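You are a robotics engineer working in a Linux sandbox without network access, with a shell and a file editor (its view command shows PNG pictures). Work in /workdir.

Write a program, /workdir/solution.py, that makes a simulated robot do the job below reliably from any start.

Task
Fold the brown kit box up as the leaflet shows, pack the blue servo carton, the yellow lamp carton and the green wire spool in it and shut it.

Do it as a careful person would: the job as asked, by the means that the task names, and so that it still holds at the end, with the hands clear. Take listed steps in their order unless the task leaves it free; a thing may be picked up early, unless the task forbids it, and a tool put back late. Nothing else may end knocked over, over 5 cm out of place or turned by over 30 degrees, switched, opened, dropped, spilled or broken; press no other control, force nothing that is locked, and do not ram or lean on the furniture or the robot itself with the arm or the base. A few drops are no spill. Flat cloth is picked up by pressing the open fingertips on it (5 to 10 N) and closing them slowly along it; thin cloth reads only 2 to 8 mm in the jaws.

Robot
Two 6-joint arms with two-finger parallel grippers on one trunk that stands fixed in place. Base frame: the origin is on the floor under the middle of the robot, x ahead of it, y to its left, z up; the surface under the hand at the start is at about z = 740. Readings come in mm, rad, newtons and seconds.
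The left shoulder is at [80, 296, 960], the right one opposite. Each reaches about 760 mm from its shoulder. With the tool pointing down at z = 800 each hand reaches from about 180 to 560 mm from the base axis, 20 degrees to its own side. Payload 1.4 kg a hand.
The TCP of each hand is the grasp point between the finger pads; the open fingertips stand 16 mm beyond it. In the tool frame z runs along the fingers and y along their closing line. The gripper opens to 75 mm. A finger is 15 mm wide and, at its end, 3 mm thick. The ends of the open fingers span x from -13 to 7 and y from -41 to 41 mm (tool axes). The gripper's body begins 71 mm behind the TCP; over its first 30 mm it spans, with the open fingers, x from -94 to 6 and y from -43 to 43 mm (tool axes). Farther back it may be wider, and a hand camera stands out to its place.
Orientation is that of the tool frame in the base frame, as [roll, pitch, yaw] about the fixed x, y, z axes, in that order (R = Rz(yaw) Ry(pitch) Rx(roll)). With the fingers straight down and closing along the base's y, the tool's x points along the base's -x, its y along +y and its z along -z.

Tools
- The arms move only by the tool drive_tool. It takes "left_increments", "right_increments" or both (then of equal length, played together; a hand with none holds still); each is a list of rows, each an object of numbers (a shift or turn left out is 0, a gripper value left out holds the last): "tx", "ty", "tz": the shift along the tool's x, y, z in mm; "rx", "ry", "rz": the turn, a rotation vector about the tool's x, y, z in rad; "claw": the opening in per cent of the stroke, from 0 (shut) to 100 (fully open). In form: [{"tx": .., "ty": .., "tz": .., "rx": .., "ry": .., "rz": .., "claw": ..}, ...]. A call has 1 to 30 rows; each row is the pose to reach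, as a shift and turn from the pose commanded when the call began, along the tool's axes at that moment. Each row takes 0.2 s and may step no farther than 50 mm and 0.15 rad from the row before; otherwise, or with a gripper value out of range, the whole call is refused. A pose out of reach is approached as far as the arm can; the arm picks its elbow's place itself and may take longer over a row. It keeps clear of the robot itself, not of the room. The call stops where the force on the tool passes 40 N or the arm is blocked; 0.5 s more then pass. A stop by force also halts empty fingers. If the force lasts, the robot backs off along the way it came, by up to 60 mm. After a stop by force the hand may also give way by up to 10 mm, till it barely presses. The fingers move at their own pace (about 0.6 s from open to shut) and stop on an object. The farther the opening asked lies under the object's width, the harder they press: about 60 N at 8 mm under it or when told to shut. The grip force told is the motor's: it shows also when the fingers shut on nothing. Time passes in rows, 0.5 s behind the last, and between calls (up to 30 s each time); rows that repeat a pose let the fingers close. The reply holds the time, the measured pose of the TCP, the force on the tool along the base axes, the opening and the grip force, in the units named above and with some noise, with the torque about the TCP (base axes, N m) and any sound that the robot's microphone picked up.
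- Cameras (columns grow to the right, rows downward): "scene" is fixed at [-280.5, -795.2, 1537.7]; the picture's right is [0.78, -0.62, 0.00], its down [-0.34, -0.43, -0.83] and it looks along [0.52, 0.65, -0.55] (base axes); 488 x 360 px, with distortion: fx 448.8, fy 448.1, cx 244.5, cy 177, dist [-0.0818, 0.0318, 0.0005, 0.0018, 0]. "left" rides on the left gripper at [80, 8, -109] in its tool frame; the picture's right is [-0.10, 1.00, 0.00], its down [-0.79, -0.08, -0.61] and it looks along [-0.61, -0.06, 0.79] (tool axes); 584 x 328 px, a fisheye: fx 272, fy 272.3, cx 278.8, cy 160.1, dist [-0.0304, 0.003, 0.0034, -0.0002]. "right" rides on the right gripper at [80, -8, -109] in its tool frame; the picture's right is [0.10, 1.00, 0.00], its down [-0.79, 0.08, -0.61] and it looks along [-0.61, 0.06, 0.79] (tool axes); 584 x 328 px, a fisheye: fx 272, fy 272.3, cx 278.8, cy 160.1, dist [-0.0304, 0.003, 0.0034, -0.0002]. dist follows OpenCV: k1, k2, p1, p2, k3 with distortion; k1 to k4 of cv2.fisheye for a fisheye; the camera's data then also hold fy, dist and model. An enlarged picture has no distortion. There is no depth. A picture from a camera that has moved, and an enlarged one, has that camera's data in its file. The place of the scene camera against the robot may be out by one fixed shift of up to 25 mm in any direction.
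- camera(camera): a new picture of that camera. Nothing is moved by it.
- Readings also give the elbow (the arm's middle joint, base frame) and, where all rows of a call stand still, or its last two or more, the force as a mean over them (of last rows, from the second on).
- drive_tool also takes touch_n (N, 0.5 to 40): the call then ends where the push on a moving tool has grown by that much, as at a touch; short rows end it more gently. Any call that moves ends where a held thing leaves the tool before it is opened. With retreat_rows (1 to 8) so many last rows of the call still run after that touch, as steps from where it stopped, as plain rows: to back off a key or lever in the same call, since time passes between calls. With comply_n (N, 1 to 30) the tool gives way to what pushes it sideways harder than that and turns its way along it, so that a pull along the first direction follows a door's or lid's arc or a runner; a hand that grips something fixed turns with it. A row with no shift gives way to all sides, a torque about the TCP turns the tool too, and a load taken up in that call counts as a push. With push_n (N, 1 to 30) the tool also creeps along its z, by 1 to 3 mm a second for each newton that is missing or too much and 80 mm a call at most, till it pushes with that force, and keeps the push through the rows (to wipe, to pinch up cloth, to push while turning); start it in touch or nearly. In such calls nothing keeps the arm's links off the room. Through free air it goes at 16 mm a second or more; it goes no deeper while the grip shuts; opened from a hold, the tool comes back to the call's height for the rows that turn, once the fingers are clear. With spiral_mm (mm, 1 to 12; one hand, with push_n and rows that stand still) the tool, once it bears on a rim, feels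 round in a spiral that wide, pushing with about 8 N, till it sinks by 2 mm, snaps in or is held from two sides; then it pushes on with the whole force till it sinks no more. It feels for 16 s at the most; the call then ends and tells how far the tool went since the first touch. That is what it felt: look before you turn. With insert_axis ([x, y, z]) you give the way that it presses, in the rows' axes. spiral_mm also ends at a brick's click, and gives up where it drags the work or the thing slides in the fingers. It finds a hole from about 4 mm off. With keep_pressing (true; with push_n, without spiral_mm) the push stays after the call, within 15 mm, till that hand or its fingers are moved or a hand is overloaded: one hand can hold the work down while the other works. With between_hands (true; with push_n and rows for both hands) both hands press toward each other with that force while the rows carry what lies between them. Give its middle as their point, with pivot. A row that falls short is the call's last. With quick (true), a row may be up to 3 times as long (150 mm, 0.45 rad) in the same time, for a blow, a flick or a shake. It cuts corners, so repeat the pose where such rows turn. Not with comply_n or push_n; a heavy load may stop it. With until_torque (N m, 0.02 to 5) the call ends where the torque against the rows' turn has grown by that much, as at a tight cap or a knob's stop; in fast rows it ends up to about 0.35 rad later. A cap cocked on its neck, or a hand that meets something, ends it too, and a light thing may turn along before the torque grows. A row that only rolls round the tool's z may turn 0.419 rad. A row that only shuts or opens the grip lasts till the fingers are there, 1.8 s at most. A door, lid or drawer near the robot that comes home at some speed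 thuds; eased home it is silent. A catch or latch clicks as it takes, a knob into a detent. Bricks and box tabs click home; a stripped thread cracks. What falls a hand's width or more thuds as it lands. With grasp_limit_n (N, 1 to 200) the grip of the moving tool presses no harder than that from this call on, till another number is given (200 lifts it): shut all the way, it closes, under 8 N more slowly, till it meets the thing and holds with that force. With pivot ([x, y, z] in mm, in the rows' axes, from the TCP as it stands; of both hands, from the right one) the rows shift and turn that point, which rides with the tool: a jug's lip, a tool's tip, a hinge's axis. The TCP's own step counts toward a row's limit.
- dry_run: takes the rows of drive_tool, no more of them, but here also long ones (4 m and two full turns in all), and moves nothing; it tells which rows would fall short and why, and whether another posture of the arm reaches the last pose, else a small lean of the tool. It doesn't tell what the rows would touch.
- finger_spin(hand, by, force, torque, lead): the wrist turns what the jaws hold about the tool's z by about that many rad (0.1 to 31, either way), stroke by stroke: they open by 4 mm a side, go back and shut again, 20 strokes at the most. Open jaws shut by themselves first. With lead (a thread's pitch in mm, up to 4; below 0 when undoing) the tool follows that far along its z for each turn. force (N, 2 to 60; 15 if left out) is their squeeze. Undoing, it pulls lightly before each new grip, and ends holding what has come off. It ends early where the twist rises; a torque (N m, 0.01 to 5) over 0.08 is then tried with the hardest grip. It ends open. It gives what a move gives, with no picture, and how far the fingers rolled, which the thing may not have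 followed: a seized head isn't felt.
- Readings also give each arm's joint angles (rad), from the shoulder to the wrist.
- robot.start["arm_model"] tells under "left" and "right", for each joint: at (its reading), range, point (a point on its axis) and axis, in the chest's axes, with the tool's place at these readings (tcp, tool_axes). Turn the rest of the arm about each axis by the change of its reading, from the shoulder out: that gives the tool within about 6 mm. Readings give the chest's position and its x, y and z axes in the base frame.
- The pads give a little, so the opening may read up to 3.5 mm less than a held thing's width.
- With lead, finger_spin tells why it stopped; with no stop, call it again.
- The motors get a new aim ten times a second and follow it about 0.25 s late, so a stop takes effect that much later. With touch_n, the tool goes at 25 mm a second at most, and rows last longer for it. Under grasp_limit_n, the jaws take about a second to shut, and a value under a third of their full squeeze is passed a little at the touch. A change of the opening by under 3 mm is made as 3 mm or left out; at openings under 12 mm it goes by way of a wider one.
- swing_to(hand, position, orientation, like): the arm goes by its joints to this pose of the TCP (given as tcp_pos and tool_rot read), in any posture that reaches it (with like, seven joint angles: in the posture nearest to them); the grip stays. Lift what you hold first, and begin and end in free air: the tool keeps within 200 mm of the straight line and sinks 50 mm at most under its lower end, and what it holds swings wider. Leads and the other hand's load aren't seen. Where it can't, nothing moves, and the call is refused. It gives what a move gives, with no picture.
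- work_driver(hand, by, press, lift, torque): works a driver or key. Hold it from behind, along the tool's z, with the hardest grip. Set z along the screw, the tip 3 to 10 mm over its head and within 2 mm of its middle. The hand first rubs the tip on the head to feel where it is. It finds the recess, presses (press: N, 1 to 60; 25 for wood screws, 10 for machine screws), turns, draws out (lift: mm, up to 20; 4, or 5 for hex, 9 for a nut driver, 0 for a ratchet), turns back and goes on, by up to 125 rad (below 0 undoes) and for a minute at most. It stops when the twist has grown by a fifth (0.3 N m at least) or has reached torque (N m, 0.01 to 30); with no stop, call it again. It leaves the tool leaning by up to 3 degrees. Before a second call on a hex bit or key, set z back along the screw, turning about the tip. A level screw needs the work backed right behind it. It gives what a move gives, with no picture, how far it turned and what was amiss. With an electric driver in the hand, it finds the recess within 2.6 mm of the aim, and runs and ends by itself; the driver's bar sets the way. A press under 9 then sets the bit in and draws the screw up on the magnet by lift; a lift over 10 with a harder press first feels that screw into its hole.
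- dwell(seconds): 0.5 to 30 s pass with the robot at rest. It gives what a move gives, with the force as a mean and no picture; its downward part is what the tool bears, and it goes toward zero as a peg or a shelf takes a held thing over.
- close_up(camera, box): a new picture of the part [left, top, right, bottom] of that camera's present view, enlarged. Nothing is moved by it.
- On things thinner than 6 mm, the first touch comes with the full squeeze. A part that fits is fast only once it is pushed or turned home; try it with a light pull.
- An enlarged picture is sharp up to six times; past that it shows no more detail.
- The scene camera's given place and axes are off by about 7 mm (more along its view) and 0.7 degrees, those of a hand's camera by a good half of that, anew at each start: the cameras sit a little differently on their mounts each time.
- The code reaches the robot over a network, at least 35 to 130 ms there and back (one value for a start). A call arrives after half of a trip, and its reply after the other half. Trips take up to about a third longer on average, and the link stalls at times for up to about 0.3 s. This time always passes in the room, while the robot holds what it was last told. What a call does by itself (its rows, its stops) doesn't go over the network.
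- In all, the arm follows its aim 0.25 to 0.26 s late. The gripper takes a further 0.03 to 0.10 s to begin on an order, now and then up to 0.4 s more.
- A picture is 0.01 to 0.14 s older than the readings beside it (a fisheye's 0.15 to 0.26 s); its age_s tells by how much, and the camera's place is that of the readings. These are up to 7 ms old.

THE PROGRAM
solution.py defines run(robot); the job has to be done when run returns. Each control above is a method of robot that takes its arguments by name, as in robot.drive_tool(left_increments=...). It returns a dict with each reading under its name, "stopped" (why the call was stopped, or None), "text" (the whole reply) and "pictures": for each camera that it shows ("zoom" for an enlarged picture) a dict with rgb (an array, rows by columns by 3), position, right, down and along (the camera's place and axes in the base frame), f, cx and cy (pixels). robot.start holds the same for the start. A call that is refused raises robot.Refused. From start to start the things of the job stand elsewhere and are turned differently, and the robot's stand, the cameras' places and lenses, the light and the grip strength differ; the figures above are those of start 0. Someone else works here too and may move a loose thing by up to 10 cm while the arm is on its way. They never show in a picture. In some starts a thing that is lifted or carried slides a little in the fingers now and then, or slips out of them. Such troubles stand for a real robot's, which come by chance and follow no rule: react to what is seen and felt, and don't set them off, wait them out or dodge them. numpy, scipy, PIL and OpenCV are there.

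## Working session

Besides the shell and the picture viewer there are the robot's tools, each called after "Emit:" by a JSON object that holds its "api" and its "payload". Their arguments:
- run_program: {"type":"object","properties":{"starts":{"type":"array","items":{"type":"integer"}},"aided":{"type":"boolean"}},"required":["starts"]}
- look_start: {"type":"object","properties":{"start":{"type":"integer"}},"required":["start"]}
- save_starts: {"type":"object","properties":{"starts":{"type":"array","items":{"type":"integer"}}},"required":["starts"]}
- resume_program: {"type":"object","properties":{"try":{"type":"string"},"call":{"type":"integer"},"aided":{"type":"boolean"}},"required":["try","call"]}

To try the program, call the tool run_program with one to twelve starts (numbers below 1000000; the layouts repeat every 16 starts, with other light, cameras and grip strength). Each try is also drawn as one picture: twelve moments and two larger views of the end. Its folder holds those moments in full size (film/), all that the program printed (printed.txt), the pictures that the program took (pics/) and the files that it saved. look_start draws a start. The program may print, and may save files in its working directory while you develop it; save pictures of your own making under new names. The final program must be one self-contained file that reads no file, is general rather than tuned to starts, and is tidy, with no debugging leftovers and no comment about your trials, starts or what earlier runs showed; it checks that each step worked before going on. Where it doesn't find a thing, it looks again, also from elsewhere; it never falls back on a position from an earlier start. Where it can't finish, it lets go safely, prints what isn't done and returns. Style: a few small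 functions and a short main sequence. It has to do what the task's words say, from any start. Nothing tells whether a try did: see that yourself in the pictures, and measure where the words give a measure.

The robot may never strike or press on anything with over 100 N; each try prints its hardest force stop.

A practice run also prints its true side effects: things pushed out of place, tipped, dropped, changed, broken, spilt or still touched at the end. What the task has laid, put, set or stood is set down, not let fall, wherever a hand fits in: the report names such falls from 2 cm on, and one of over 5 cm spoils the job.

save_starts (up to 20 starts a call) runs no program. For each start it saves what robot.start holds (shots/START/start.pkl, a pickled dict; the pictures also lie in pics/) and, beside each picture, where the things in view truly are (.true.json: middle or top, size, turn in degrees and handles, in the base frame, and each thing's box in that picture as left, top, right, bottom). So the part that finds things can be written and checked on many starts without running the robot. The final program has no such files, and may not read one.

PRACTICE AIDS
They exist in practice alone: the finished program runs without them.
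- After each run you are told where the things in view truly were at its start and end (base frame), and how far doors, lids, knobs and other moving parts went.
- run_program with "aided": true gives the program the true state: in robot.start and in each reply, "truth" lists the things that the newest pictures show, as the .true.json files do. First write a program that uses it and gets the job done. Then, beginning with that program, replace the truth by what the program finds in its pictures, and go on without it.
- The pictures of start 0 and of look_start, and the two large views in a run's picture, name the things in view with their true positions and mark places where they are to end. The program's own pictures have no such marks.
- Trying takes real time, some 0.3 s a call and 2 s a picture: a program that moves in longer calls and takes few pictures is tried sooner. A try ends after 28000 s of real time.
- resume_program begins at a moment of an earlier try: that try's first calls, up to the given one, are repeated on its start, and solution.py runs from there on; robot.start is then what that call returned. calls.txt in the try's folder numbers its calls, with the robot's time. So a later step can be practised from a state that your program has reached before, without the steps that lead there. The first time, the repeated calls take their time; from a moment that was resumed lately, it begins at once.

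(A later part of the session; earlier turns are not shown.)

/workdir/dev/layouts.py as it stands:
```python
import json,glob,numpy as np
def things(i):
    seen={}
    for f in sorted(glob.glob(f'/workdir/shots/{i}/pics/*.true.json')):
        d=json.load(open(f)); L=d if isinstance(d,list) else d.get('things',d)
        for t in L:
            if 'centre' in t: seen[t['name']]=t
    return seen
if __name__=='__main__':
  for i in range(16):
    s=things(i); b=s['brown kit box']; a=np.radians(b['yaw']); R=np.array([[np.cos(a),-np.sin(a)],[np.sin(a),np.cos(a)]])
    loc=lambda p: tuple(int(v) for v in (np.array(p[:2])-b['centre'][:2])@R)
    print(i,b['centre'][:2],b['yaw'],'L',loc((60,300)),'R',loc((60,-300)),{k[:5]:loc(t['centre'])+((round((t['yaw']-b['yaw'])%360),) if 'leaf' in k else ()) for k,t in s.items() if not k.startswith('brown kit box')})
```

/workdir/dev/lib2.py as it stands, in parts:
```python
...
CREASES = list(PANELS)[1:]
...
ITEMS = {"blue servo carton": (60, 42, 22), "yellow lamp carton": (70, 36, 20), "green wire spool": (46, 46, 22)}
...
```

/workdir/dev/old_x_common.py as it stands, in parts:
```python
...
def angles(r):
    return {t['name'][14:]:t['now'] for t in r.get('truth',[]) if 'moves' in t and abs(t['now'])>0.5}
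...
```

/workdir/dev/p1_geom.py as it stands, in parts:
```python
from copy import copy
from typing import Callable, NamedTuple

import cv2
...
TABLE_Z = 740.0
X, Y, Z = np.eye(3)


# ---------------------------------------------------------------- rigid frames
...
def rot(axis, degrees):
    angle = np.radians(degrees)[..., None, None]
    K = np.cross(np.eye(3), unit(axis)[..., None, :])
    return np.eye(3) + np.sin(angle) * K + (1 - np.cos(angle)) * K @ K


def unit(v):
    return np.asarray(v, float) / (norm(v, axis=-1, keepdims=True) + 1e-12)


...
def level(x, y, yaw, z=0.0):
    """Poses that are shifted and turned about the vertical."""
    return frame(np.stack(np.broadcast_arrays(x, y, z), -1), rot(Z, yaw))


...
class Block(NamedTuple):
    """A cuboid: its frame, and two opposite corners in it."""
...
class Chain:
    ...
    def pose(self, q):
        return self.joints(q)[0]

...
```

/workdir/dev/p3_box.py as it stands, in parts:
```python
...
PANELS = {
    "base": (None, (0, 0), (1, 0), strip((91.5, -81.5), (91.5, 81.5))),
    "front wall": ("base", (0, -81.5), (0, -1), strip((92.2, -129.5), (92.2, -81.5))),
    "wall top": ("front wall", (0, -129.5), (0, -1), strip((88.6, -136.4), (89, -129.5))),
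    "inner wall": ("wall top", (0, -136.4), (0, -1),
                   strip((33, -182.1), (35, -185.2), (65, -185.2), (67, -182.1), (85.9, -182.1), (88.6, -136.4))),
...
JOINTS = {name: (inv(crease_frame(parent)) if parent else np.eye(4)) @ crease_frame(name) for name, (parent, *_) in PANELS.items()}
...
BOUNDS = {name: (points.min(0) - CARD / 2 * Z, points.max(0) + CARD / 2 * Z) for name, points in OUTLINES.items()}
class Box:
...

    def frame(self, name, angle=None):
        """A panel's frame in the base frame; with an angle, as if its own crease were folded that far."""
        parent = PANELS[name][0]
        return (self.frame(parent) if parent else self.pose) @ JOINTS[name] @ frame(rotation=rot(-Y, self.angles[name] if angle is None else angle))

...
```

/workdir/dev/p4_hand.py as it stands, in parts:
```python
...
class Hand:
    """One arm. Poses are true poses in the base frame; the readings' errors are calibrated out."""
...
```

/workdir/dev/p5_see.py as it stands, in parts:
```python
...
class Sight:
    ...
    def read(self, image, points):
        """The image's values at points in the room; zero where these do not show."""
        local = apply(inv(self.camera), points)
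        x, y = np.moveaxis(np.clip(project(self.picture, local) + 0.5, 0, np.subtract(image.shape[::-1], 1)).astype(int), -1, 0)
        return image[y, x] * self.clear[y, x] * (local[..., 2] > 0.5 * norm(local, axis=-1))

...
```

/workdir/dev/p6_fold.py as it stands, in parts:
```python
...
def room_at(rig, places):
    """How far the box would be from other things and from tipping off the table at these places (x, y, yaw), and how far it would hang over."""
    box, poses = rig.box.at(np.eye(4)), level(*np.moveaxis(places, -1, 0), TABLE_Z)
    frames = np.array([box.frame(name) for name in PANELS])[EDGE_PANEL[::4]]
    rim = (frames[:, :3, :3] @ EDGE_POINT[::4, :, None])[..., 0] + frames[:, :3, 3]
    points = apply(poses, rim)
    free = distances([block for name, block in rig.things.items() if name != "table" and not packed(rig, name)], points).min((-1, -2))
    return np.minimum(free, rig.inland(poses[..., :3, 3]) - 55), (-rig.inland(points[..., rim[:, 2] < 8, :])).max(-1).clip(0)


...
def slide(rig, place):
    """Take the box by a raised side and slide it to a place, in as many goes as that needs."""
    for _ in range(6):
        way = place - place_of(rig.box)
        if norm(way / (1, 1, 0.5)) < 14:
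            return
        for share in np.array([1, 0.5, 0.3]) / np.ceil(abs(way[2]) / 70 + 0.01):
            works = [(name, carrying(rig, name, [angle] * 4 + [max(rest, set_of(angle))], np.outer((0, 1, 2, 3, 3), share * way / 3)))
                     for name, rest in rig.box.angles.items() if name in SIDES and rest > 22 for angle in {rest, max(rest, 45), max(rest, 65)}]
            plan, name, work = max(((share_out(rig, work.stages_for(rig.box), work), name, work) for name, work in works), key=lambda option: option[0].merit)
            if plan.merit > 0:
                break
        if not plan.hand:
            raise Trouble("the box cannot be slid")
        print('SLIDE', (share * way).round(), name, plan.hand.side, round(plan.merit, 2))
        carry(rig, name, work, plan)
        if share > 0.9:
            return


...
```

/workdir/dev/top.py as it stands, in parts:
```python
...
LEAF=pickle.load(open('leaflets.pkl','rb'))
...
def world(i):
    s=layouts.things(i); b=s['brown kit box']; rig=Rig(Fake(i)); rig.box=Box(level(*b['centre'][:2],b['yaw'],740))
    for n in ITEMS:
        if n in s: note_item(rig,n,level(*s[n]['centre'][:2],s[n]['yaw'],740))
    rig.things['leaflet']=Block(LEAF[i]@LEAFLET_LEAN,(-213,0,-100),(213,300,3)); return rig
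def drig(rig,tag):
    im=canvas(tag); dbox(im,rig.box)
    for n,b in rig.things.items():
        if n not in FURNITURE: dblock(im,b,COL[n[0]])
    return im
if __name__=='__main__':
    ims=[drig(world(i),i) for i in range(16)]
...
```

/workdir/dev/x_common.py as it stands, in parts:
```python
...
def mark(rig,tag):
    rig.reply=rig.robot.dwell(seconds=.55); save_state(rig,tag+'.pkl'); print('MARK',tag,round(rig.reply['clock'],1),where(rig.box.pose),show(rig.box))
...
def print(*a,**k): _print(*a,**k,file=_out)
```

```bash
        carry(rig, name, work, plan)
        if share > 0.9:
            return


def turn_up(rig, name):
    """Pinch a side that has been pried up and turn it past upright."""
    print('TURN', name)
    work = carrying(rig, name, (max(rig.box.angles[name], 45), 75, 105, set_of(105)), np.zeros((4, 3)))
    carry(rig, name, work, arrange(rig, work))


# ---------------------------------------------------------------- moves of two hands

FRONT = ("front wall", "wall top", "inner wall")


def from_above(stages):
    """The stages, led by two in which the hand comes down to the first."""
    box, poses, width, _ = stages[0]
    return [Stage(box, frame(height * Z) @ poses, width) for height in (55, 10)] + stages


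def bend(hand, stages, most, hold=HOLD, share=0.7):
    """Follow the stages against the card's spring, adding force up to the most where the hand falls short.

    The other hand presses down and holds against the push."""
    helper, extra = hand.other, np.zeros(3)
    anchor = apply(helper.pose(), TIP)
    for _, pose, width, force in stages:
        for _ in range(2):
            rows = hand.plan(frame((apply(helper.pose(), TIP) - anchor) * (1, 1, 0)) @ pose, width, force + extra, TIP, step=15)
            against = helper.plan(helper.goal, force=hold - (force + extra) * (share, share, 0), point=TIP)
            if not hand.drive(rows, others=against) and "held thing" not in (hand.rig.reply["stopped"] or ""):
                return
            lag = apply(hand.goal, TIP) - apply(hand.pose(), TIP)
            trace(hand, f'{force @ rig_axes(hand)} {extra @ rig_axes(hand)} lag{lag @ rig_axes(hand)} {(apply(helper.pose(), TIP) - anchor) @ rig_axes(hand)}')
            extra = extra + 0.5 * hand.shortfall(TIP)
            extra *= min(1, most / (norm(extra) + 1e-9))
            if norm(lag) < 6 or norm(extra) > 0.99 * most:
                break


def finger_points(opening):
    """Points on the fingers' outer edges, in the tool frame."""
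    z = np.arange(TIP_Z, -45, -1.5)
    x, y = np.interp(z, *FINGER_SLOPE) + 1.8 * (z > 15), 0.95 + np.interp(z, *FINGER_THICKNESS)
    return np.vstack([np.c_[a + 0 * z, s * (b + opening / 2), z] for a, b in ((FINGER_EDGE_X, y), (x, y / 2 + 1.5)) for s in (1, -1)])


def touching(box, name, spot, turns):
    """Poses with these turns in which the shut fingers, their tip led toward a spot of a panel, first touch its outer face.

    Also gives how near the fingers then come to the panel 20 mm or more above the spot."""
    panel, (low, high) = box.frame(name), BOUNDS[name]
    local = (*spot, 0) + (finger_points(0) - TIP) @ np.swapaxes(turns, -1, -2) @ panel[:3, :3]
    depth = np.where(((local[..., :2] > low[:2]) & (local[..., :2] < high[:2])).all(-1), local[..., 2], -50)
    back = depth.max(-1).clip(0)
    poses = frame(apply(panel, (*spot, 0) - np.multiply.outer(back + CARD / 2, Z)), turns) @ frame(-TIP)
    return poses, back - np.where((local - (*spot, 0)) @ panel[2, :3] > 20, depth, -50).max(-1)


def push(rig, name, peak):
    """Push a side or an ear round to a peak angle with the shut fingers, and hold it there."""
    print('PUSH', name, peak)
    ear, rest = "ear" in name, rig.box.angles[name]
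    turns, upright = leanings((0, 10, 20, 30)), Box(np.eye(4), rig.box.angles)
    spot = (40, -9 * np.sign(upright.frame(name)[2, 1])) if ear else (38, 0)

    def stages_for(box):
        stages = []
        for angle in (rest - 20, *np.linspace(rest + 20, peak - 12, int((peak - rest) / 25)), peak):
            bent, strain = box.folded({name: angle}), np.clip(angle - max(rest, set_of(angle)), 0, None)
            spring = bent.frame(name)[:3, 2] * (0.03 * strain if ear else 0.11 * strain + 0.7 * max(angle - 136, 0))
            stages.append(Stage(box.folded({name: max(angle, rest)}), touching(bent, name, spot, box.pose[:3, :3] @ turns)[0], 0, spring))
        return from_above(stages)

    cost = 2 * norm(turns[:, :, 2] - unit(upright.frame(name, 45)[:3, 2] * (1, 1, 0) - 1.8 * Z), axis=1)
    if ear:
        cost = cost / 2 + sum(4 - touching(upright.folded({name: angle}), name, spot, turns)[1].clip(0, 4) for angle in (0, 25)) / 3
    hand, stages, _ = take_places(rig, Work(stages_for, [name, PANELS[name][0]], cost - cost.min()), holding(rig))
    bend(hand, stages, 3)
    rig.reply = rig.robot.dwell(seconds=3 if ear else 6 if peak > 120 else 0.5)
    trace(hand, 'held')
    back = [pose for box, pose, *_ in stages[1:] if box.angles[name] > 50][::-1]
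    leave(hand, *back, frame(60 * Z) @ back[-1])
    review(hand, {name: 86, **({PANELS[name][0]: 80} if ear else {})})


# Creases of the front wall, the wall top and the inner wall; where the leading fingertip is, from the front wall's crease
# toward the lid and upward; the fingers' tilt and opening; the push toward the lid and upward.
RAISE = (((0, 26, 2), (-112, 7), 42, 0, (0, 0)), ((0, 26, 2), (-84, 8), 42, 0, (0, 0)),
         ((8, 40, 6), (-68, 26), 44, 0, (1.5, 0.7)), ((18, 45, 8), (-57, 47), 46, 0, (2, 1)),
         ((35, 47, 8), (-38, 63), 50, 25, (2, 1)), ((52, 48, 8), (-15, 70), 54, 50, (1.5, 0)),
         ((66, 52, 9), (3, 70), 55, 46, (1.5, -1.8)), ((75, 54, 9), (12, 70), 54, 44, (2, -2.5)),
         ((83, 54, 9), (19, 69), 52, 42, (3.5, -3)), ((90, 54, 9), (25, 67), 50, 41, (5, -4)), ((90, 54, 9), (26, 65), 48, 40, (4, -6)))
WRAP = (((90, 60, 10), (28, 62), 42, 40, (0, -6)), ((90, 74, 12), (35, 54), 28, 42, (-1, -8)),
        ((90, 86, 20), (38, 42), 15, 41, (-1, -9)), ((90, 90, 36), (35, 31), 7, 37, (-1, -9)),
        ((90, 90, 50), (31, 24), 3, 32, (0, -9)), ((90, 90, 64), (24, 18), 0, 25, (0, -9)),
        ((90, 90, 78), (16, 14), 0, 17, (0, -6)), ((90, 90, 90), (3, 12), 0, 0, (0, -3)))


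def roll_front(rig):
    """Push the front wall up, roll its top over the ears and squeeze the inner wall down till its tabs click."""
    print('ROLL')
    along, lean, side = grid((-15, 0, 15), np.arange(-32, 33, 4), (1, -1))

    def stages_for(box):
        stages = []
        for angles, (y, z), tilt, width, force in RAISE + WRAP:
            turns = rot(X, tilt) @ rot(Y, lean) @ rot(Z, 90 + 90 * side) @ DOWN
            tips = np.c_[low_corner(turns), -side * (width / 2 + 3 * (sum(angles) < 170)), 0 * side + TIP_Z]
            poses = box.pose @ frame((0, y - 81.5, z) + np.multiply.outer(along, X), turns) @ frame(-tips)
            stages.append(Stage(box.folded(dict(zip(FRONT, angles))), poses, width, box.pose[:3, :3] @ (0, *force)))
        return from_above(stages)

    work = Work(stages_for, ["table", *FRONT, "right front ear", "left front ear"], abs(lean) / 80 + abs(along) / 100)
    hand, stages, _ = take_places(rig, work, holding(rig))
    bend(hand, stages[:-1], 6)
    end, clicked = stages[-1].pose, False
    for grip, down in ((45, 6), (18, 18), (13, 18), (10, 14), (8, 10)):
        hand.drive(linger(hand.plan(end, 0, -down * Z, TIP), 6), grip)
        trace(hand, f'squeezed {grip}')
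        clicked = "click" in rig.reply["text"]
        if clicked:
            break
    hand.drive(linger(hand.plan(end, 30), 2))
    if clicked:
        top = frame(rig.box.pose[:3, :3] @ (0, 2, 41)) @ end
        hand.drive(hand.plan(frame(20 * Z) @ top) + linger(hand.plan(hand.goal, 0), 2) + hand.plan(top, step=8) + linger(hand.plan(top, 0, -20 * Z, TIP), 4))
        trace(hand, 'seated')
    leave(hand, frame(90 * Z) @ end)
    rig.box = rig.box.folded(dict(zip(FRONT, (90, 88, 90) if clicked else (48, 50, 45))))
    review(hand, {name: rig.box.angles[name] for name in FRONT[::2]})
EOF
cat > p7_lid.py <<'EOF'


# ---------------------------------------------------------------- the lid

BACK = ("back wall", "lid", "lid flap")
LID_STATIONS = {"right lid wing": (425, 30, 52), "left lid wing": (425, -30, 128), "lid flap": (420, -30, 108), "lid": (410, -20, 175)}


def raise_lid(rig):
    """Slip the shut fingers under the flap and push the lid and the back wall up."""
    print('RAISE LID')
    along, tilt, lean, side = grid((-30, 0, 30), (46, 52, 58), np.arange(-40, 41, 5), (1, -1))
    turns = rot(X, -tilt) @ rot(Y, lean) @ rot(Z, 90 + 90 * side) @ DOWN
    tips = np.c_[low_corner(turns), 0 * side, 0 * side + TIP_Z]

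    def stages_for(box):
        stages = []
        for wall, lid, spot, under, force in ((0, 0, 212, -10, 0), (0, 0, 184, -7.5, 0), (5, 3, 172, 2, 0.3), (10, 14, 160, 4, 0.5), (12, 30, 135, 4, 0.7),
                                              (12, 43, 90, 4, 0.7), (12, 52, 45, 4, 0.7), (14, 52, 8, 4, 1), (32, 40, 6, 4, 3), (52, 34, 6, 4, 4),
                                              (72, 32, 6, 4, 4.5), (91, 32, 6, 4, 6)):
            bent = box.folded({"back wall": wall, "lid": lid})
            tip = apply(inv(box.pose) @ bent.frame("lid"), (spot, 0, -under))
            poses = box.pose @ frame(tip + np.multiply.outer(along, X), turns) @ frame(-tips)
            stages.append(Stage(bent, poses, 0, force * bent.frame("lid", lid * (spot > 20))[:3, 2]))
        return from_above(stages)

    work = Work(stages_for, ["table", *BACK], abs(lean) / 80 + abs(along) / 150 + abs(tilt - 55) / 40)
    hand, stages, _ = take_places(rig, work, holding(rig, (-50, -55), (50, 0)))
    bend(hand, stages, 3)
    rig.reply = rig.robot.dwell(seconds=6)
    trace(hand, 'held')
    leave(hand, frame(rig.box.pose[:3, :3] @ (0, 130, 10)) @ hand.goal)
    review(hand, {"back wall": 43, "lid": 23})


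def twist(rig, name, peak):
    """Pinch a wing or the flap of the raised lid and turn it round its crease to a peak angle."""
    print('TWIST', name, peak)
    (low, high), random = BOUNDS[name], rig.random
    tips, lean = random.uniform((12, low[1], 0), (high[0], high[1], 0), (9000, 3)), random.uniform(-90, 90, 9000)
    grips = frame(tips, rot(Z, lean) @ rot(Y, -90) @ rot(Z, random.choice((90, 270), 9000))) @ frame(-TIP)
    outline = OUTLINES[name][:, :2].astype(np.float32)
    inside = np.array([[cv2.pointPolygonTest(outline, p[:2], True) for p in apply(grip, (TIP, TIP - 14 * Z, TIP - 42 * Z))] for grip in grips])
    grips = grips[(inside[:, 0] > 10) & (inside[:, 1] > 5) & (inside[:, 2] < 0)]
    held = inv(rig.box.frame("lid")) @ rig.box.frame(name, peak) @ grips
    fingers = finger_points(CARD) @ np.swapaxes(held[:, :3, :3], 1, 2) + held[:, None, :3, 3]
    cramped = (CARD / 2 + 3 - np.where(fingers[..., 0] < BOUNDS["lid"][1][0], fingers[..., 2], 50).min(1)).clip(0)
    last, planned = max(set_of(peak), rig.box.angles[name]), min(peak, 138)

    def stages_for(box):
        rest = box.angles[name]
        steps = [(rest, 50, 45), (rest, 0, 45), *((a, 0, 0) for a in np.linspace(rest, planned, 5)), (last, 0, 30), (last, 55, 30)]
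        return [Stage(box.folded({name: angle}), box.frame(name, angle) @ grips @ frame(-back * Z), width) for angle, back, width in steps]

    hand, (around, pinched, *_, opened, away), _ = take_places(rig, Work(stages_for, [*BACK, name], cramped / 4),
                                                               holding(rig, (-50, -55), (50, 10)), LID_STATIONS[name])
    grip = inv(pinched.box.frame(name)) @ pinched.pose
    hand.drive(hand.plan(around.pose) + hand.plan(pinched.pose, 15) + hand.plan(pinched.pose, 0)[-1:] * 3)
    trace(hand, f'pinched {apply(grip, TIP)} {grip[:3, 2]} {apply(inv(truth(rig).frame(name)) @ hand.pose(), TIP)}')
    hand.move(*(rig.box.frame(name, angle) @ grip for angle in np.linspace(rig.box.angles[name], peak, 8)))
    rig.reply = rig.robot.dwell(seconds=6 if peak > planned else 0.5)
    trace(hand, 'held')
    hand.move(*(rig.box.frame(name, angle) @ grip for angle in np.linspace(peak, last, 4)))
    hand.drive(linger(hand.plan(opened.pose, 30), 2))
    leave(hand, away.pose)
    review(hand, {"lid flap": 5, "lid": rig.box.angles["lid"], name: last})


def lowering():
    """The work of the hand behind the lid: one finger pushes it over near its hinge, the other comes to rest on the back wall."""
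    along, lean, side = grid((-30, 0, 30), np.arange(-30, 31, 5), (1, -1))

    def stages_for(box):
        wall, lid, stages = box.angles["back wall"], box.angles["lid"], []
        for angles, off, tilt, width, force in (((wall, lid), 45, 58, 10, 0), ((wall, lid), 12, 58, 10, 0), ((wall / 2 + 45, lid + 8), 0, 55, 20, 1.5),
                                                ((90, lid + 16), 0, 50, 36, 3.5), ((90, lid / 2 + 36), 0, 47, 38, 4.5),
                                                ((90, 52), 0, 45, 38, 5), ((90, 62), 0, 45, 38, 5.5)):
            bent = box.folded(dict(zip(BACK, angles)))
            turns = rot(X, -tilt) @ rot(Y, lean) @ rot(Z, 90 + 90 * side) @ DOWN
            tips = np.c_[low_corner(turns), side * (width / 2 + 1.5), 0 * side + TIP_Z]
            tip = apply(inv(box.pose) @ bent.frame("lid"), (30, 0, -CARD / 2)) + off * Y
            poses = box.pose @ frame(tip + np.multiply.outer(along, X), turns) @ frame(-tips)
            stages.append(Stage(bent, poses, width, force * bent.frame("lid")[:3, 2]))
        return stages

    return Work(stages_for, BACK, abs(lean) / 60 + abs(along) / 150)


def tucking():
    """The work of the hand in front: it holds the front wall down, straddles the flap's crease, leads the flap in and presses the lid."""
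    along, lean, side = grid((-30, 0, 30), np.arange(-35, 36, 5), (1, -1))

    def stages_for(box):
        flap = box.angles["lid flap"]

        def stage(state, tip, tilt, width, force=(0, 0, 0)):
            turns = rot(X, tilt) @ rot(Y, lean) @ rot(Z, 90 + 90 * side) @ DOWN
            tips = np.c_[low_corner(turns), -side * (width / 2 + 1), 0 * side + TIP_Z]
            return Stage(state, box.pose @ frame(np.add(tip, np.multiply.outer(along, X)), turns) @ frame(-tips), width, box.pose[:3, :3] @ force)

        def straddle(lid, angle, loose=0, tilt=None, down=1):
            bent = box.folded(dict(zip(BACK, (90, lid, angle))))
            panels = [inv(box.pose) @ bent.frame(name) for name in BACK[1:]]
            top, front = apply(panels[0], (131, 0, -CARD / 2)), apply(panels[1], (24, 0, -CARD / 2))
            _, y, z = top - front
            force = -0.11 * (angle - flap) * panels[0][:3, 0] * (tilt is None) - down * Z
            return stage(bent, top, np.degrees(np.arctan2(z, y)) if tilt is None else tilt, np.hypot(y, z) + loose, force)

        closing, tucked, shut = (box.folded(dict(zip(BACK, angles))) for angles in ((90, 50), (90, 80, 95), (90, 90, 90)))
        return [stage(box, (0, -78, 121), 30, 0), stage(closing, (0, -78, 53), 30, 0, HOLD), stage(closing, (0, -110, 75), 30, 0),
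                stage(closing, (0, -100, 170), 15, 10), stage(closing, (0, -10, 175), 5, 46), straddle(52, flap, 4, 5, 0), straddle(62, flap, 2, 5),
                straddle(65, flap + 14), straddle(67, flap / 2 + 60), straddle(69, 105), straddle(74, 105), straddle(80, 104),
                stage(tucked, (0, -70, 112), 30, 36), stage(tucked, (0, -50, 95), 10, 0), stage(tucked, (0, -50, 70), 10, 0, -2 * Z),
                stage(shut, (0, -50, 51), 10, 0, -3 * Z)]

    return Work(stages_for, [*FRONT, "lid", "lid flap"], abs(lean) / 70 + abs(along) / 150)


def shut_lid(rig):
    """Push the lid over till its wings are inside, tuck the flap in and press the lid home."""
    print('SHUT')
    hand, stages, tuck = take_places(rig, lowering(), tucking(), LID_STATIONS["lid"])
    helper, behind = hand.other, rig.box.pose[:3, :3] @ (0, -2, -5)
    bend(hand, stages, 3)
    helper.drive(helper.plan(helper.goal) + [row for stage in tuck[:3] for row in helper.plan(stage.pose, stage.width)])
    bend(helper, tuck[3:-4], 4, behind, 1)
    bend(helper, tuck[-4:], 8, behind, 1)
    rig.reply = rig.robot.dwell(seconds=4)
    trace(helper, 'pressed')
    hand.move(hand.goal, hand.goal @ frame(-60 * Z))
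    helper.move(helper.goal, frame(70 * Z) @ helper.goal)
    rig.box = rig.box.folded({"back wall": 89, "lid flap": 88})
    review(helper, {"lid": 91})
EOF
cat > p8_pack.py <<'EOF'


# ---------------------------------------------------------------- the items

SLOTS = {"blue servo carton": (-38, 26), "yellow lamp carton": (38, 22), "green wire spool": (0, -30)}


def footprint(name):
    length, width, _ = ITEMS[name]
    return coloured_rims(name) * (1 / 0.83 if "spool" in name else 1, 1 / 0.83 if "spool" in name else 1, 1)


def leeway(rig, name, poses):
    """How far an item at these poses keeps from the box's walls and from where its wings and its flap come down."""
    x, y, _ = np.moveaxis(apply(inv(rig.box.pose) @ poses, footprint(name)), -1, 0)
    return np.minimum(83 - abs(x), np.minimum(y + 66, 77 - y)).min(-1)


def packed(rig, name):
    return name in ITEMS and leeway(rig, name, rig.things[name].pose) > 0


def look_for(hand, name):
    """Find an item from where the hand is, or else from elsewhere; True if the hand could stay."""
    rig, views = hand.rig, [hand.view()]
    log_view(hand, views[0], None)
    note_item(rig, name, seek(rig, name, lambda views: find_item(rig, name, views[-1:]), views))
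    return len(views) == 1


def grasps(rig, name):
    """Tool poses in an item's frame as the open jaws come to it and once they have squared it up, the turn that it makes, and the cost."""
    carton = "carton" in name
    skew, tilt, lean = rig.random.uniform(-1, 1, (3, 6000)) * [[32 if carton else 180], [46], [14 if carton else 6]]
    middle = frame(np.outer(10 + abs(tilt) / 15 + abs(lean) / 3, Z))
    square = frame(rotation=rot(Y, tilt) @ rot(Z, rig.random.choice((0, 180), len(tilt))) @ DOWN) @ frame((1, 0, -10))
    return middle @ frame(rotation=rot(Z, skew) @ rot(X, lean)) @ square, middle @ square, skew, abs(tilt) / 60 + abs(lean) / 25 + carton * abs(skew) / 40


def best_transfer(hand, name, spots, judge):
    """The merit, the grasp and the poses along the table by which a hand best takes an item to one of the spots."""
    rig, start, width = hand.rig, hand.rig.things[name].pose, ITEMS[name][1]
    taken, held, skew, cost = grasps(rig, name)
    picks = [Stage(rig.box, frame(height * Z) @ start @ taken, min(width + 26, 72)) for height in (70, 0)]
    found, ease = hand.shortlist(picks, [name, "table", "base"], cost)
    if not len(found):
        return -np.inf, hand, None, None
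    k = rig.random.integers(len(found), size=len(spots))
    n, turn = found[k], rig.random.uniform(-150, 150, len(spots))
    first = np.c_[np.tile(start[:2, 3], (len(n), 1)), yaw_of(start) + skew[n]]
    way = level(*np.moveaxis(np.linspace(first, np.c_[spots, first[:, 2] + turn], 7), -1, 0), start[2, 3])
    others = [block for other, block in rig.things.items() if other in ITEMS and other != name]
    crowded = (12 - distances(others, apply(way[-1], footprint(name))).min((-1, -2))).clip(0)
    cost = judge(way[-1]) + cost[n] + 1 - ease[k] + abs(turn) / 500 + np.where(crowded < 7, crowded / 10, np.inf)
    n, way, cost = n[cost < np.inf], way[:, cost < np.inf], cost[cost < np.inf]
    stages = [Stage(rig.box, frame(62 * Z) @ poses @ held[n], width) for poses in way] + [Stage(rig.box, way[-1] @ held[n], width + 14)]
    found, ease = hand.shortlist(stages, [name, "table", "base"], cost)
    return (ease[0] - cost[found[0]], hand, taken[n[found[0]]], way[:, found[0]] @ held[n[found[0]]]) if len(found) else (-np.inf, hand, None, None)


def transfer(rig, name, spots, judge):
    """Pick an item up, carry it low and set it down at one of the spots; the judge gives their cost. False if no hand can."""
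    merit, hand, grasp, way = max((best_transfer(hand, name, spots, judge) for hand in rig.hands), key=lambda option: option[0])
    print('TRANSFER', name, round(merit, 2), hand.side, grasp is not None and (grasp[:3, 2].round(2).tolist(), where(way[-1])))
    if grasp is None:
        return False
    planned, width = rig.things[name].pose, ITEMS[name][1]
    hand.other.park()
    hand.travel(frame(70 * Z) @ planned @ grasp, 75)
    stayed, seen = look_for(hand, name), rig.things[name].pose
    shift, turn = (seen - planned)[:3, 3], ((yaw_of(seen) - yaw_of(planned) + 90) % 180 - 90) * ("carton" in name)
    if not stayed or norm(shift) > 15 or abs(turn) > 12:
        return True
    grasp = frame(shift) @ planned @ level(0, 0, turn) @ grasp
    hand.drive(hand.plan(frame(40 * Z) @ grasp, min(width + 26, 72)) + hand.plan(grasp, step=10))
    hand.drive(linger(hand.plan(grasp, 0), 7), 20)
    trace(hand, f'grasped {TRUE.get(name)}')
    lifts = np.where(minimum_filter1d(hand.clearance(frame(28 * Z) @ way, width, rig.box, [name, "table"]), 3) > 40, 28, 62)
    if abs(hand.opening() - width) > 7 or not hand.move(frame(lifts[0] * Z) @ grasp, *frame(np.outer(lifts, Z)) @ way, grip=20):
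        hand.let_go()
        look_for(hand, name)
        return True
    hand.drive(hand.plan(frame(12 * Z) @ way[-1]) + linger(hand.plan(way[-1], step=5), 1), 20)
    trace(hand, f'set {TRUE.get(name)}')
    note_item(rig, name, level(*way[-1, :2, 3], yaw_of(way[-1] @ inv(way[0]) @ planned), planned[2, 3]))
    hand.drive(linger(hand.plan(way[-1], width + 14), 2) + hand.plan(frame(75 * Z) @ way[-1]) + hand.plan(hand.goal, 75))
    look_for(hand, name)
    return True


def set_on_table(rig, name, cost_of):
    """Set an item down on a free spot of the table."""
    def judge(poses):
        points = poses[:, :3, 3]
        blocks = [block for other, block in {**rig.things, **rig.box.blocks()}.items() if other not in (name, "table")]
        free = np.minimum(distances(blocks, points + 10 * Z).min(-1), rig.inland(points) + 15)
        return np.where(free > 65, cost_of(points[:, :2]) + (100 - free).clip(0) / 100, np.inf)

    if not transfer(rig, name, rig.random.uniform((220, -450), (650, 450), (6000, 2)), judge):
        raise Trouble(f"the {name} is out of reach")


def put_aside(rig, name, station):
    set_on_table(rig, name, lambda spots: (380 - np.minimum(norm(spots - station[:2], axis=1), norm(spots - rig.box.pose[:2, 3], axis=1))).clip(0) / 100)


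def pack(rig, name):
    """Put an item into its corner of the box; one that lies too far off for that is first fetched nearer."""
    def judge(poses):
        room = leeway(rig, name, poses)
        return np.where(room > 6, (12 - room).clip(0) / 15 + norm(poses[:, :2, 3] - slot[:2], axis=1) / 100, np.inf)

    slot = apply(rig.box.pose, (*SLOTS[name], 0))
    if not transfer(rig, name, slot[:2] + rig.random.normal(0, 14, (5000, 2)), judge):
        set_on_table(rig, name, lambda spots: abs(np.min([norm(spots - hand.chain.base, axis=1) for hand in rig.hands], 0) - 400) / 100)
EOF
cat > p9_main.py <<'EOF'


# ---------------------------------------------------------------- the job

EARS = ("right back ear", "left back ear", "right front ear", "left front ear")


def until(rig, goal, done, move, tries):
    """Repeat a move till the goal is seen to be reached; after a trouble, let go and look at the box afresh."""
    troubles = 0
    for _ in range(tries):
        if done():
            return
        try:
            move()
        except (Trouble, rig.robot.Refused) as trouble:
            troubles += 1
            print('TROUBLE', trouble)
            if troubles > 2:
                raise Trouble(f"{goal} ({trouble})") from trouble
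            for hand in rig.hands:
                hand.let_go()
            rig.doubt = {name: max(doubt, 8) for name, doubt in rig.doubt.items()}
            inspect(rig.hands[troubles % 2])
    if not done():
        raise Trouble(goal)


def fold(rig, name, least, move, *how, tries=3):
    """Repeat a move till a crease stays folded by the least angle."""
    until(rig, f"folding the {name}", lambda: rig.box.angles[name] >= least, lambda: move(rig, *how), tries)


def fold_sides(rig):
    for name in sorted(SIDES, key=lambda name: rig.box.frame(name)[0, 3] + rig.box.frame(name)[1, 3] * -0.3):
        fold(rig, name, 25, pry, name, tries=8)
        fold(rig, name, 45, turn_up, name)
        fold(rig, name, 80, push, name, 147)
    mark(rig, 'sides')
    for name in EARS:
        fold(rig, name, 78, push, name, 160)
    mark(rig, 'ears')


def fold_front(rig):
    def folded(*names):
        return sum(rig.box.angles[name] for name in names)

    for name in SIDES:
        fold(rig, name, 82, push, name, 95)
    until(rig, "lifting the inner wall", lambda: folded(*FRONT) > 23, lambda: pry(rig, "inner wall"), 8)
    mark(rig, 'pried')
    until(rig, "locking the front wall", lambda: folded(*FRONT) > 250, lambda: roll_front(rig), 3)
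    mark(rig, 'front')


def fold_lid(rig):
    until(rig, "lifting the lid flap", lambda: sum(rig.box.angles[name] for name in BACK) > 26, lambda: pry(rig, "lid flap"), 8)
    fold(rig, "back wall", 33, raise_lid)
    mark(rig, 'raised')
    for name in ("right lid wing", "left lid wing"):
        fold(rig, name, 81, twist, name, 156)
    fold(rig, "lid flap", 50, twist, "lid flap", 115)
    mark(rig, 'wings')


def fill(rig):
    arrange(rig, lowering(), tucking(), LID_STATIONS["lid"])
    for name in ITEMS:
        until(rig, f"packing the {name}", lambda: packed(rig, name), lambda: pack(rig, name), 7)
    mark(rig, 'packed')


def shut(rig):
    fold(rig, "lid", 82, shut_lid)
EOF
sed -i 's/^from scipy.ndimage import map_coordinates/from scipy.ndimage import map_coordinates, minimum_filter1d/' p1_geom.py
cat > mk.sh <<'EOF'
#!/bin/sh
cd /workdir/dev; cat p1_geom.py p2_cam.py p3_box.py p4_hand.py p5_see.py p5_survey.py p6_fold.py p7_lid.py p8_pack.py p9_main.py > lib2.py; cat lib2.py x_common.py $1 > ../solution.py; python3 -m py_compile ../solution.py
EOF
cat > x24.py <<'EOF'
def main(robot):
    rig=new_rig(robot); survey(rig); print('edge',where(rig.edge)); mark(rig,'surveyed')
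    for step in (fold_sides,fold_front,fold_lid,fill,shut): step(rig)
    for hand in rig.hands: hand.park()
    print('DONE',show(truth(rig)))
EOF
./mk.sh x24.py
cat > an32.py <<'EOF'
from an29 import *
for run,i in RUNS:
    rig,V=calibrated(run,i); E=table_edge(rig,V); L=find_leaflet(rig,V,pickle.load(open('leaflets.pkl','rb'))[i],(130,130,20)); print(i,where(E),where(L),apply(inv(E),L[:3,3]),apply(inv(E),rig.box.pose[:3,3]))
EOF
OMP_NUM_THREADS=1 python an32.py
```

```text
1 (313,0,351) (690,-124,259) [391.6 -63.7   0. ] [181.4 -15.7   0. ]
4 (227,0,306) (429,-334,215) [389.1 -33.8   0. ] [211.    2.6   0. ]
6 (171,0,352) (542,-128,261) [386.  -73.4   0. ] [157.8  23.    0. ]
13 (237,0,314) (296,-399,213) [ 328.6 -233.2    0. ] [145.  -87.2   0. ]
```

```bash
cd /workdir/dev; cat > sim.py <<'EOF'
"""kinematic dry run of the whole job on a layout"""
from top import *
import time,traceback
LEAF[4]=level(429,-334,215,740); LEAF[13]=level(296,-399,213,740)
def setup(i):
    rig=world(i); rig.edge=LEAF[i]@level(0,-388,90) if i!=13 else level(237,0,312,740); rig.robot.r['text']='click'
    for h in rig.hands: h.mount=h.mount
    return rig
def observe(hand): hand.rig.doubt=dict.fromkeys(CREASES,1.); return True
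S.observe=observe; S.inspect=lambda h,*n:observe(h); S.look_for=lambda h,n:True; S.mark=lambda rig,tag:OUT.append(f'MARK {tag} t{rig.robot.t:.0f} cpu{time.process_time()-T0[0]:.0f}'); S.trace=lambda *a:None
op=Hand.opening
def opening(h):
    w=op(h)
    if w<1 and hasattr(h,'goal'):
        for n in ITEMS:
            if n in h.rig.things and norm(h.rig.things[n].pose[:3,3]-h.goal[:3,3])<35: return ITEMS[n][1]
    return w
Hand.opening=opening
OUT=[]; T0=[0]
S.print=lambda *a,**k:OUT.append(' '.join(map(str,a)))
def brief():
    s=''
    for l in OUT:
        w=l.split()
        if w[0] in('PRY','PUSH','TURN','ROLL','RAISE','TWIST','SHUT'): s+=' '+w[0][:2]+''.join(x[0] for x in w[1:] if not x.isdigit())
        elif w[0]=='plan': s+=':'+('X' if w[2]=='-inf' else '%.1f%s'%(float(w[2]),w[3][0]))+('' if w[-1]=='None' else '>'+str([int(v) for v in eval(l.split('way ')[1])[-1]]).replace(' ',''))
        elif w[0]=='SLIDE': s+='~'
        elif w[0]=='TRANSFER': s+=f' T{w[1][0]}{w[4]}'
        elif w[0] in('TROUBLE','FAIL'): s+=' !'+l[:70]+'!'
        elif w[0]=='MARK' and w[1]=='end': s+=' '+l
    return s
if __name__=='__main__':
  for i in map(int,sys.argv[1:]):
    OUT.clear(); T0[0]=time.process_time(); rig=setup(i); ims=[]
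    try:
        for step in (fold_sides,fold_front,fold_lid,fill,shut): step(rig); ims.append(drig(rig,i))
    except Trouble as e: OUT.append(f'FAIL {e}')
    except Exception: traceback.print_exc()
    S.mark(rig,'end'); open(f'sim_{i}.txt','w').write('\n'.join(OUT)); print(i,brief(),flush=True); pickle.dump(ims+[drig(rig,i)],open(f'sim_{i}.pkl','wb'))
EOF
export OMP_NUM_THREADS=1; (timeout 550 python sim.py 2 > o1.txt 2>&1 &) ; timeout 550 python sim.py 0 > o2.txt 2>&1; sleep 5; cat o1.txt o2.txt | cut -c1-1500 | head -40
```

```text
(no output)
```

```bash
cd /workdir/dev; export OMP_NUM_THREADS=1; cat o1.txt o2.txt | head; cat > t25.py <<'EOF'
from sim import *
import cProfile,pstats,signal
def alarm(*a): raise KeyboardInterrupt
signal.signal(signal.SIGALRM,alarm); signal.alarm(60)
S.print=lambda *a,**k:print('%.0f'%time.process_time(),*a)
rig=setup(2); p=cProfile.Profile()
try: p.runcall(fold_sides,rig)
except KeyboardInterrupt: pass
pstats.Stats(p).sort_stats('cumtime').print_stats(18)
EOF
python t25.py 2>&1 | cut -c1-150 | tail -60
```

```text
1 PRY right side
1   plan (414,-106,198) 0.62 right way None
1   along -19.333333333333336 lean 0 side -1 tilt 28
1 PRY right side
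2   plan (414,-106,198) 0.62 right way None
2   along -19.333333333333336 lean 0 side -1 tilt 28
2 PRY right side
2   plan (414,-106,198) 0.64 right way None
2   along -19.333333333333336 lean 0 side -1 tilt 28
2 TURN right side
         20785065 function calls (20677809 primitive calls) in 59.820 seconds

   Ordered by: cumulative time
   List reduced from 243 to 18 due to restriction <18>

   ncalls  tottime  percall  cumtime  percall filename:lineno(function)
        1    0.000    0.000   59.891   59.891 /workdir/solution.py:1761(fold_sides)
        2    0.000    0.000   59.889   29.944 /workdir/solution.py:1756(fold)
        2    0.000    0.000   59.889   29.944 /workdir/solution.py:1735(until)
        4    0.000    0.000   59.889   14.972 /workdir/solution.py:1758(<lambda>)
        4    0.000    0.000   59.107   14.777 /workdir/solution.py:1192(arrange)
        1    0.000    0.000   58.468   58.468 /workdir/solution.py:1351(turn_up)
      123    0.004    0.000   58.212    0.473 /workdir/solution.py:1136(share_out)
      245    0.414    0.002   58.208    0.238 /workdir/solution.py:523(shortlist)
        1    0.192    0.192   58.011   58.011 /workdir/solution.py:1173(better_way)
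     3822    0.382    0.000   53.580    0.014 /workdir/solution.py:516(clearance)
     3822    0.328    0.000   41.779    0.011 /workdir/solution.py:367(blocks)
164604/57440    2.307    0.000   41.391    0.001 /workdir/solution.py:362(frame)
   165239    5.620    0.000   33.862    0.000 /workdir/solution.py:23(rot)
     4536    2.593    0.001    6.268    0.001 /workdir/solution.py:140(solve)
     3830    0.876    0.000    5.920    0.002 /workdir/solution.py:162(balls)
```

```bash
cd /workdir/dev; grep -n "def twist" -A32 ../runs/033_start2/solution.py | cut -c1-170; grep -E "^(twist|carry)" ../runs/033_start2/printed.txt | cut -c1-200 | head; python - <<'EOF'
s=open('p3_box.py').read()
a=s[s.index('    def frame(self, name, angle=None):'):]
s=s.replace(a,'''    @cached_property
    def frames(self):
        frames, turns = {None: self.pose}, frame(rotation=rot(-Y, [self.angles[name] for name in PANELS]))
        for (name, (parent, *_)), turn in zip(PANELS.items(), turns):
            frames[name] = frames[parent] @ JOINTS[name] @ turn
        return {name: frames[name] for name in PANELS}

    def frame(self, name, angle=None):
        """A panel's frame in the base frame; with an angle, as if its own crease were folded that far."""
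        return self.frames[name] if angle is None else self.frames[name] @ frame(rotation=rot(-Y, angle - self.angles[name]))

    def blocks(self):
        return {name: Block(pose, *BOUNDS[name]) for name, pose in self.frames.items()}
''')
open('p3_box.py','w').write(s)
s=open('p1_geom.py').read()
s=s.replace('from copy import copy\n','from copy import copy\nfrom functools import cached_property\n')
s=s.replace('''    K = np.cross(np.eye(3), unit(axis)[..., None, :])
''','''    K = (CROSS @ unit(axis)[..., None, :, None])[..., 0]
''').replace('X, Y, Z = np.eye(3)\n','X, Y, Z = np.eye(3)\nCROSS = np.swapaxes(np.cross(np.eye(3)[:, None], np.eye(3)), 1, 2)\n')
open('p1_geom.py','w').write(s)
EOF
sed -i 's/np.array(\[box.frame(name) for name in PANELS\])/np.array([*box.frames.values()])/' p5_see.py p6_fold.py; ./mk.sh x24.py; python -c "
from top import *
print(rot(Z,30),rot(np.array([X,Y]),np.array([30,40.])))"
```

```text
697:def twist(rig, name, peak):
698-    """Pinch a raised flap, turn it to the peak angle and let it spring back."""
699-    box, rest, length = rig.box, rig.box.angles[name], BOUNDS[name][1][0]
700-    grips, lean = pinches(rig, name, length - 19)
701-    start = np.minimum(rest + rig.random.uniform(0, 36, len(grips)), max(rest, 95))
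702-    end = np.where(np.arange(len(grips)) % 2, peak, rig.random.uniform(min(peak, max(110, 20 + rest / 0.62)), peak, len(grips)))
703-    final = np.maximum(rest, 0.62 * (end - 15))
704-
705-    def paths(box):
706-        opened = [box.frame(name, angle) @ frame(-offset[:, None] * Z) @ grips
707-                  for angle, offset in ((start, length / 2 * np.sin(np.radians(start - rest))), (final, 0 * final))]
708-        turning = [box.frame(name, start + k * (end - start)) @ grips for k in (0, 0.5, 1)]
709-        return np.stack([opened[0] @ frame(-45 * Z), opened[0], *turning, opened[1], opened[1] @ frame(-45 * Z)], 1)
710-
711-    boxes = [box, box, *[box.folded({name: angle}) for angle in (70, 105, peak, 80, 80)]]
712-    cost = (peak - end) / 25 + abs(lean) / 150 + (start - rest) / 120 + apply_each(grips, TIP)[:, 0] / 150
713-    hand, n = rig.choose(paths(box), (50, 50, 3, 3, 3, 30, 30), boxes, [name], cost)
714-    hand.approach(paths(box)[n, 0], 50)
715-    path, at = paths(rig.box)[n], lambda angle: rig.box.frame(name, angle) @ grips[n]
716-    hand.move(*path[:2])
717-    hand.drive(hand.plan(path[2], 20) + hand.plan(path[2], 0)[-1:] * 3)
718-    trace(hand, 'pinched')
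719-    hand.move(*map(at, np.linspace(start[n], end[n], 7)), force=-4 * Z)
720-    trace(hand, 'twisted')
721-    rows = [row for angle in np.linspace(end[n], final[n], 4) for row in hand.plan(at(angle))]
722-    hand.drive(rows + hand.plan(path[5], 30) * 2 + hand.plan(path[6]))
723-    observe(hand)
724-    print('twist', name, hand.side, apply(grips[n], TIP), 'lean', lean[n].round(), start[n].round(), end[n].round(), '->', show(rig.box))
725-
726-
727-def sweep_ear(rig, name, peak):
728-    rest, turns, stages = rig.box.angles[name], rig.box.pose[:3, :3] @ leanings((0, 10, 20, 30)), []
729-    for angle in (rest - 20, rest, *np.linspace(rest + 25, peak, int((peak - rest) / 25)), peak):
twist right side left [ 24.1 -17.    0. ] lean -35.0 61.0 145.0 -> {'rs': 73}
twist right side left [ 22.5 -32.4   0. ] lean -33.0 73.0 145.0 -> {'rs': 78}
twist left side left [27.6 21.9  0. ] lean 43.0 64.0 145.0 -> {'rs': 76, 'ls': 73}
twist left side left [27.4 37.8  0. ] lean 40.0 84.0 145.0 -> {'rs': 76, 'ls': 78}
[[ 0.9 -0.5  0. ]
 [ 0.5  0.9  0. ]
 [ 0.   0.   1. ]] [[[ 1.   0.   0. ]
  [ 0.   0.9 -0.5]
  [ 0.   0.5  0.9]]

 [[ 0.8  0.   0.6]
  [ 0.   1.   0. ]
  [-0.6  0.   0.8]]]
```

```bash
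cd /workdir/dev; export OMP_NUM_THREADS=1; sed -i 's/(max(rig.box.angles\[name\], 45), 75, 105, set_of(105))/(max(rig.box.angles[name], 62), 90, 115, set_of(115))/; s/for angle in {rest, max(rest, 45), max(rest, 65)}/for angle in {max(rest, 62), max(rest, min(rest + 30, 85))}/' p6_fold.py; ./mk.sh x24.py; sed -i 's/signal.alarm(60)/signal.alarm(120)/; s/try: p.runcall(fold_sides,rig)/try: [p.runcall(f,rig) for f in (fold_sides,fold_front,fold_lid,fill,shut)]/' t25.py; python t25.py 2>&1 | grep -v -E "along|hold|work" | cut -c1-150 | tail -100
```

```text
1 PRY right side
1   plan (414,-106,198) 0.62 right way None
2 PRY right side
2   plan (414,-106,198) 0.62 right way None
2 PRY right side
2   plan (414,-106,198) 0.64 right way None
2 TURN right side
2   plan (414,-106,198) 0.29 left way None
3 PUSH right side 147
13   plan (414,-106,198) -0.28 right way [[401.0, -65.0, 181.0]]
14 SLIDE [-13.  41. -17.] right side left 0.82
16   plan (401,-65,181) 0.28 left way None
17 PRY left side
17   plan (401,-65,181) 0.55 right way None
17 PRY left side
17   plan (401,-65,181) 0.55 right way None
17 PRY left side
17   plan (401,-65,181) 0.54 right way None
17 TURN left side
23   plan (401,-65,181) -inf None way [[376.0, -83.0, 197.0]]
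23 SLIDE [-24. -18.  16.] right side left 0.96
24   plan (376,-83,197) -0.24 left way None
24 PUSH left side 147
60   plan (376,-83,197) -0.39 right way [[402.0, -90.0, 163.0]]
61 SLIDE [ 26.  -7. -33.] right side left 0.97
61   plan (402,-90,163) -0.07 right way None
62 PUSH right back ear 160
108   plan (402,-90,163) -1.53 right way [[411.0, -75.0, 181.0]]
108 SLIDE [ 9. 14. 18.] right side right 0.98
         7682101 function calls (7680065 primitive calls) in 119.811 seconds

   Ordered by: cumulative time
   List reduced from 322 to 18 due to restriction <18>

   ncalls  tottime  percall  cumtime  percall filename:lineno(function)
   148317    6.332    0.000    6.332    0.000 {method 'reduce' of 'numpy.ufunc' objects}
```

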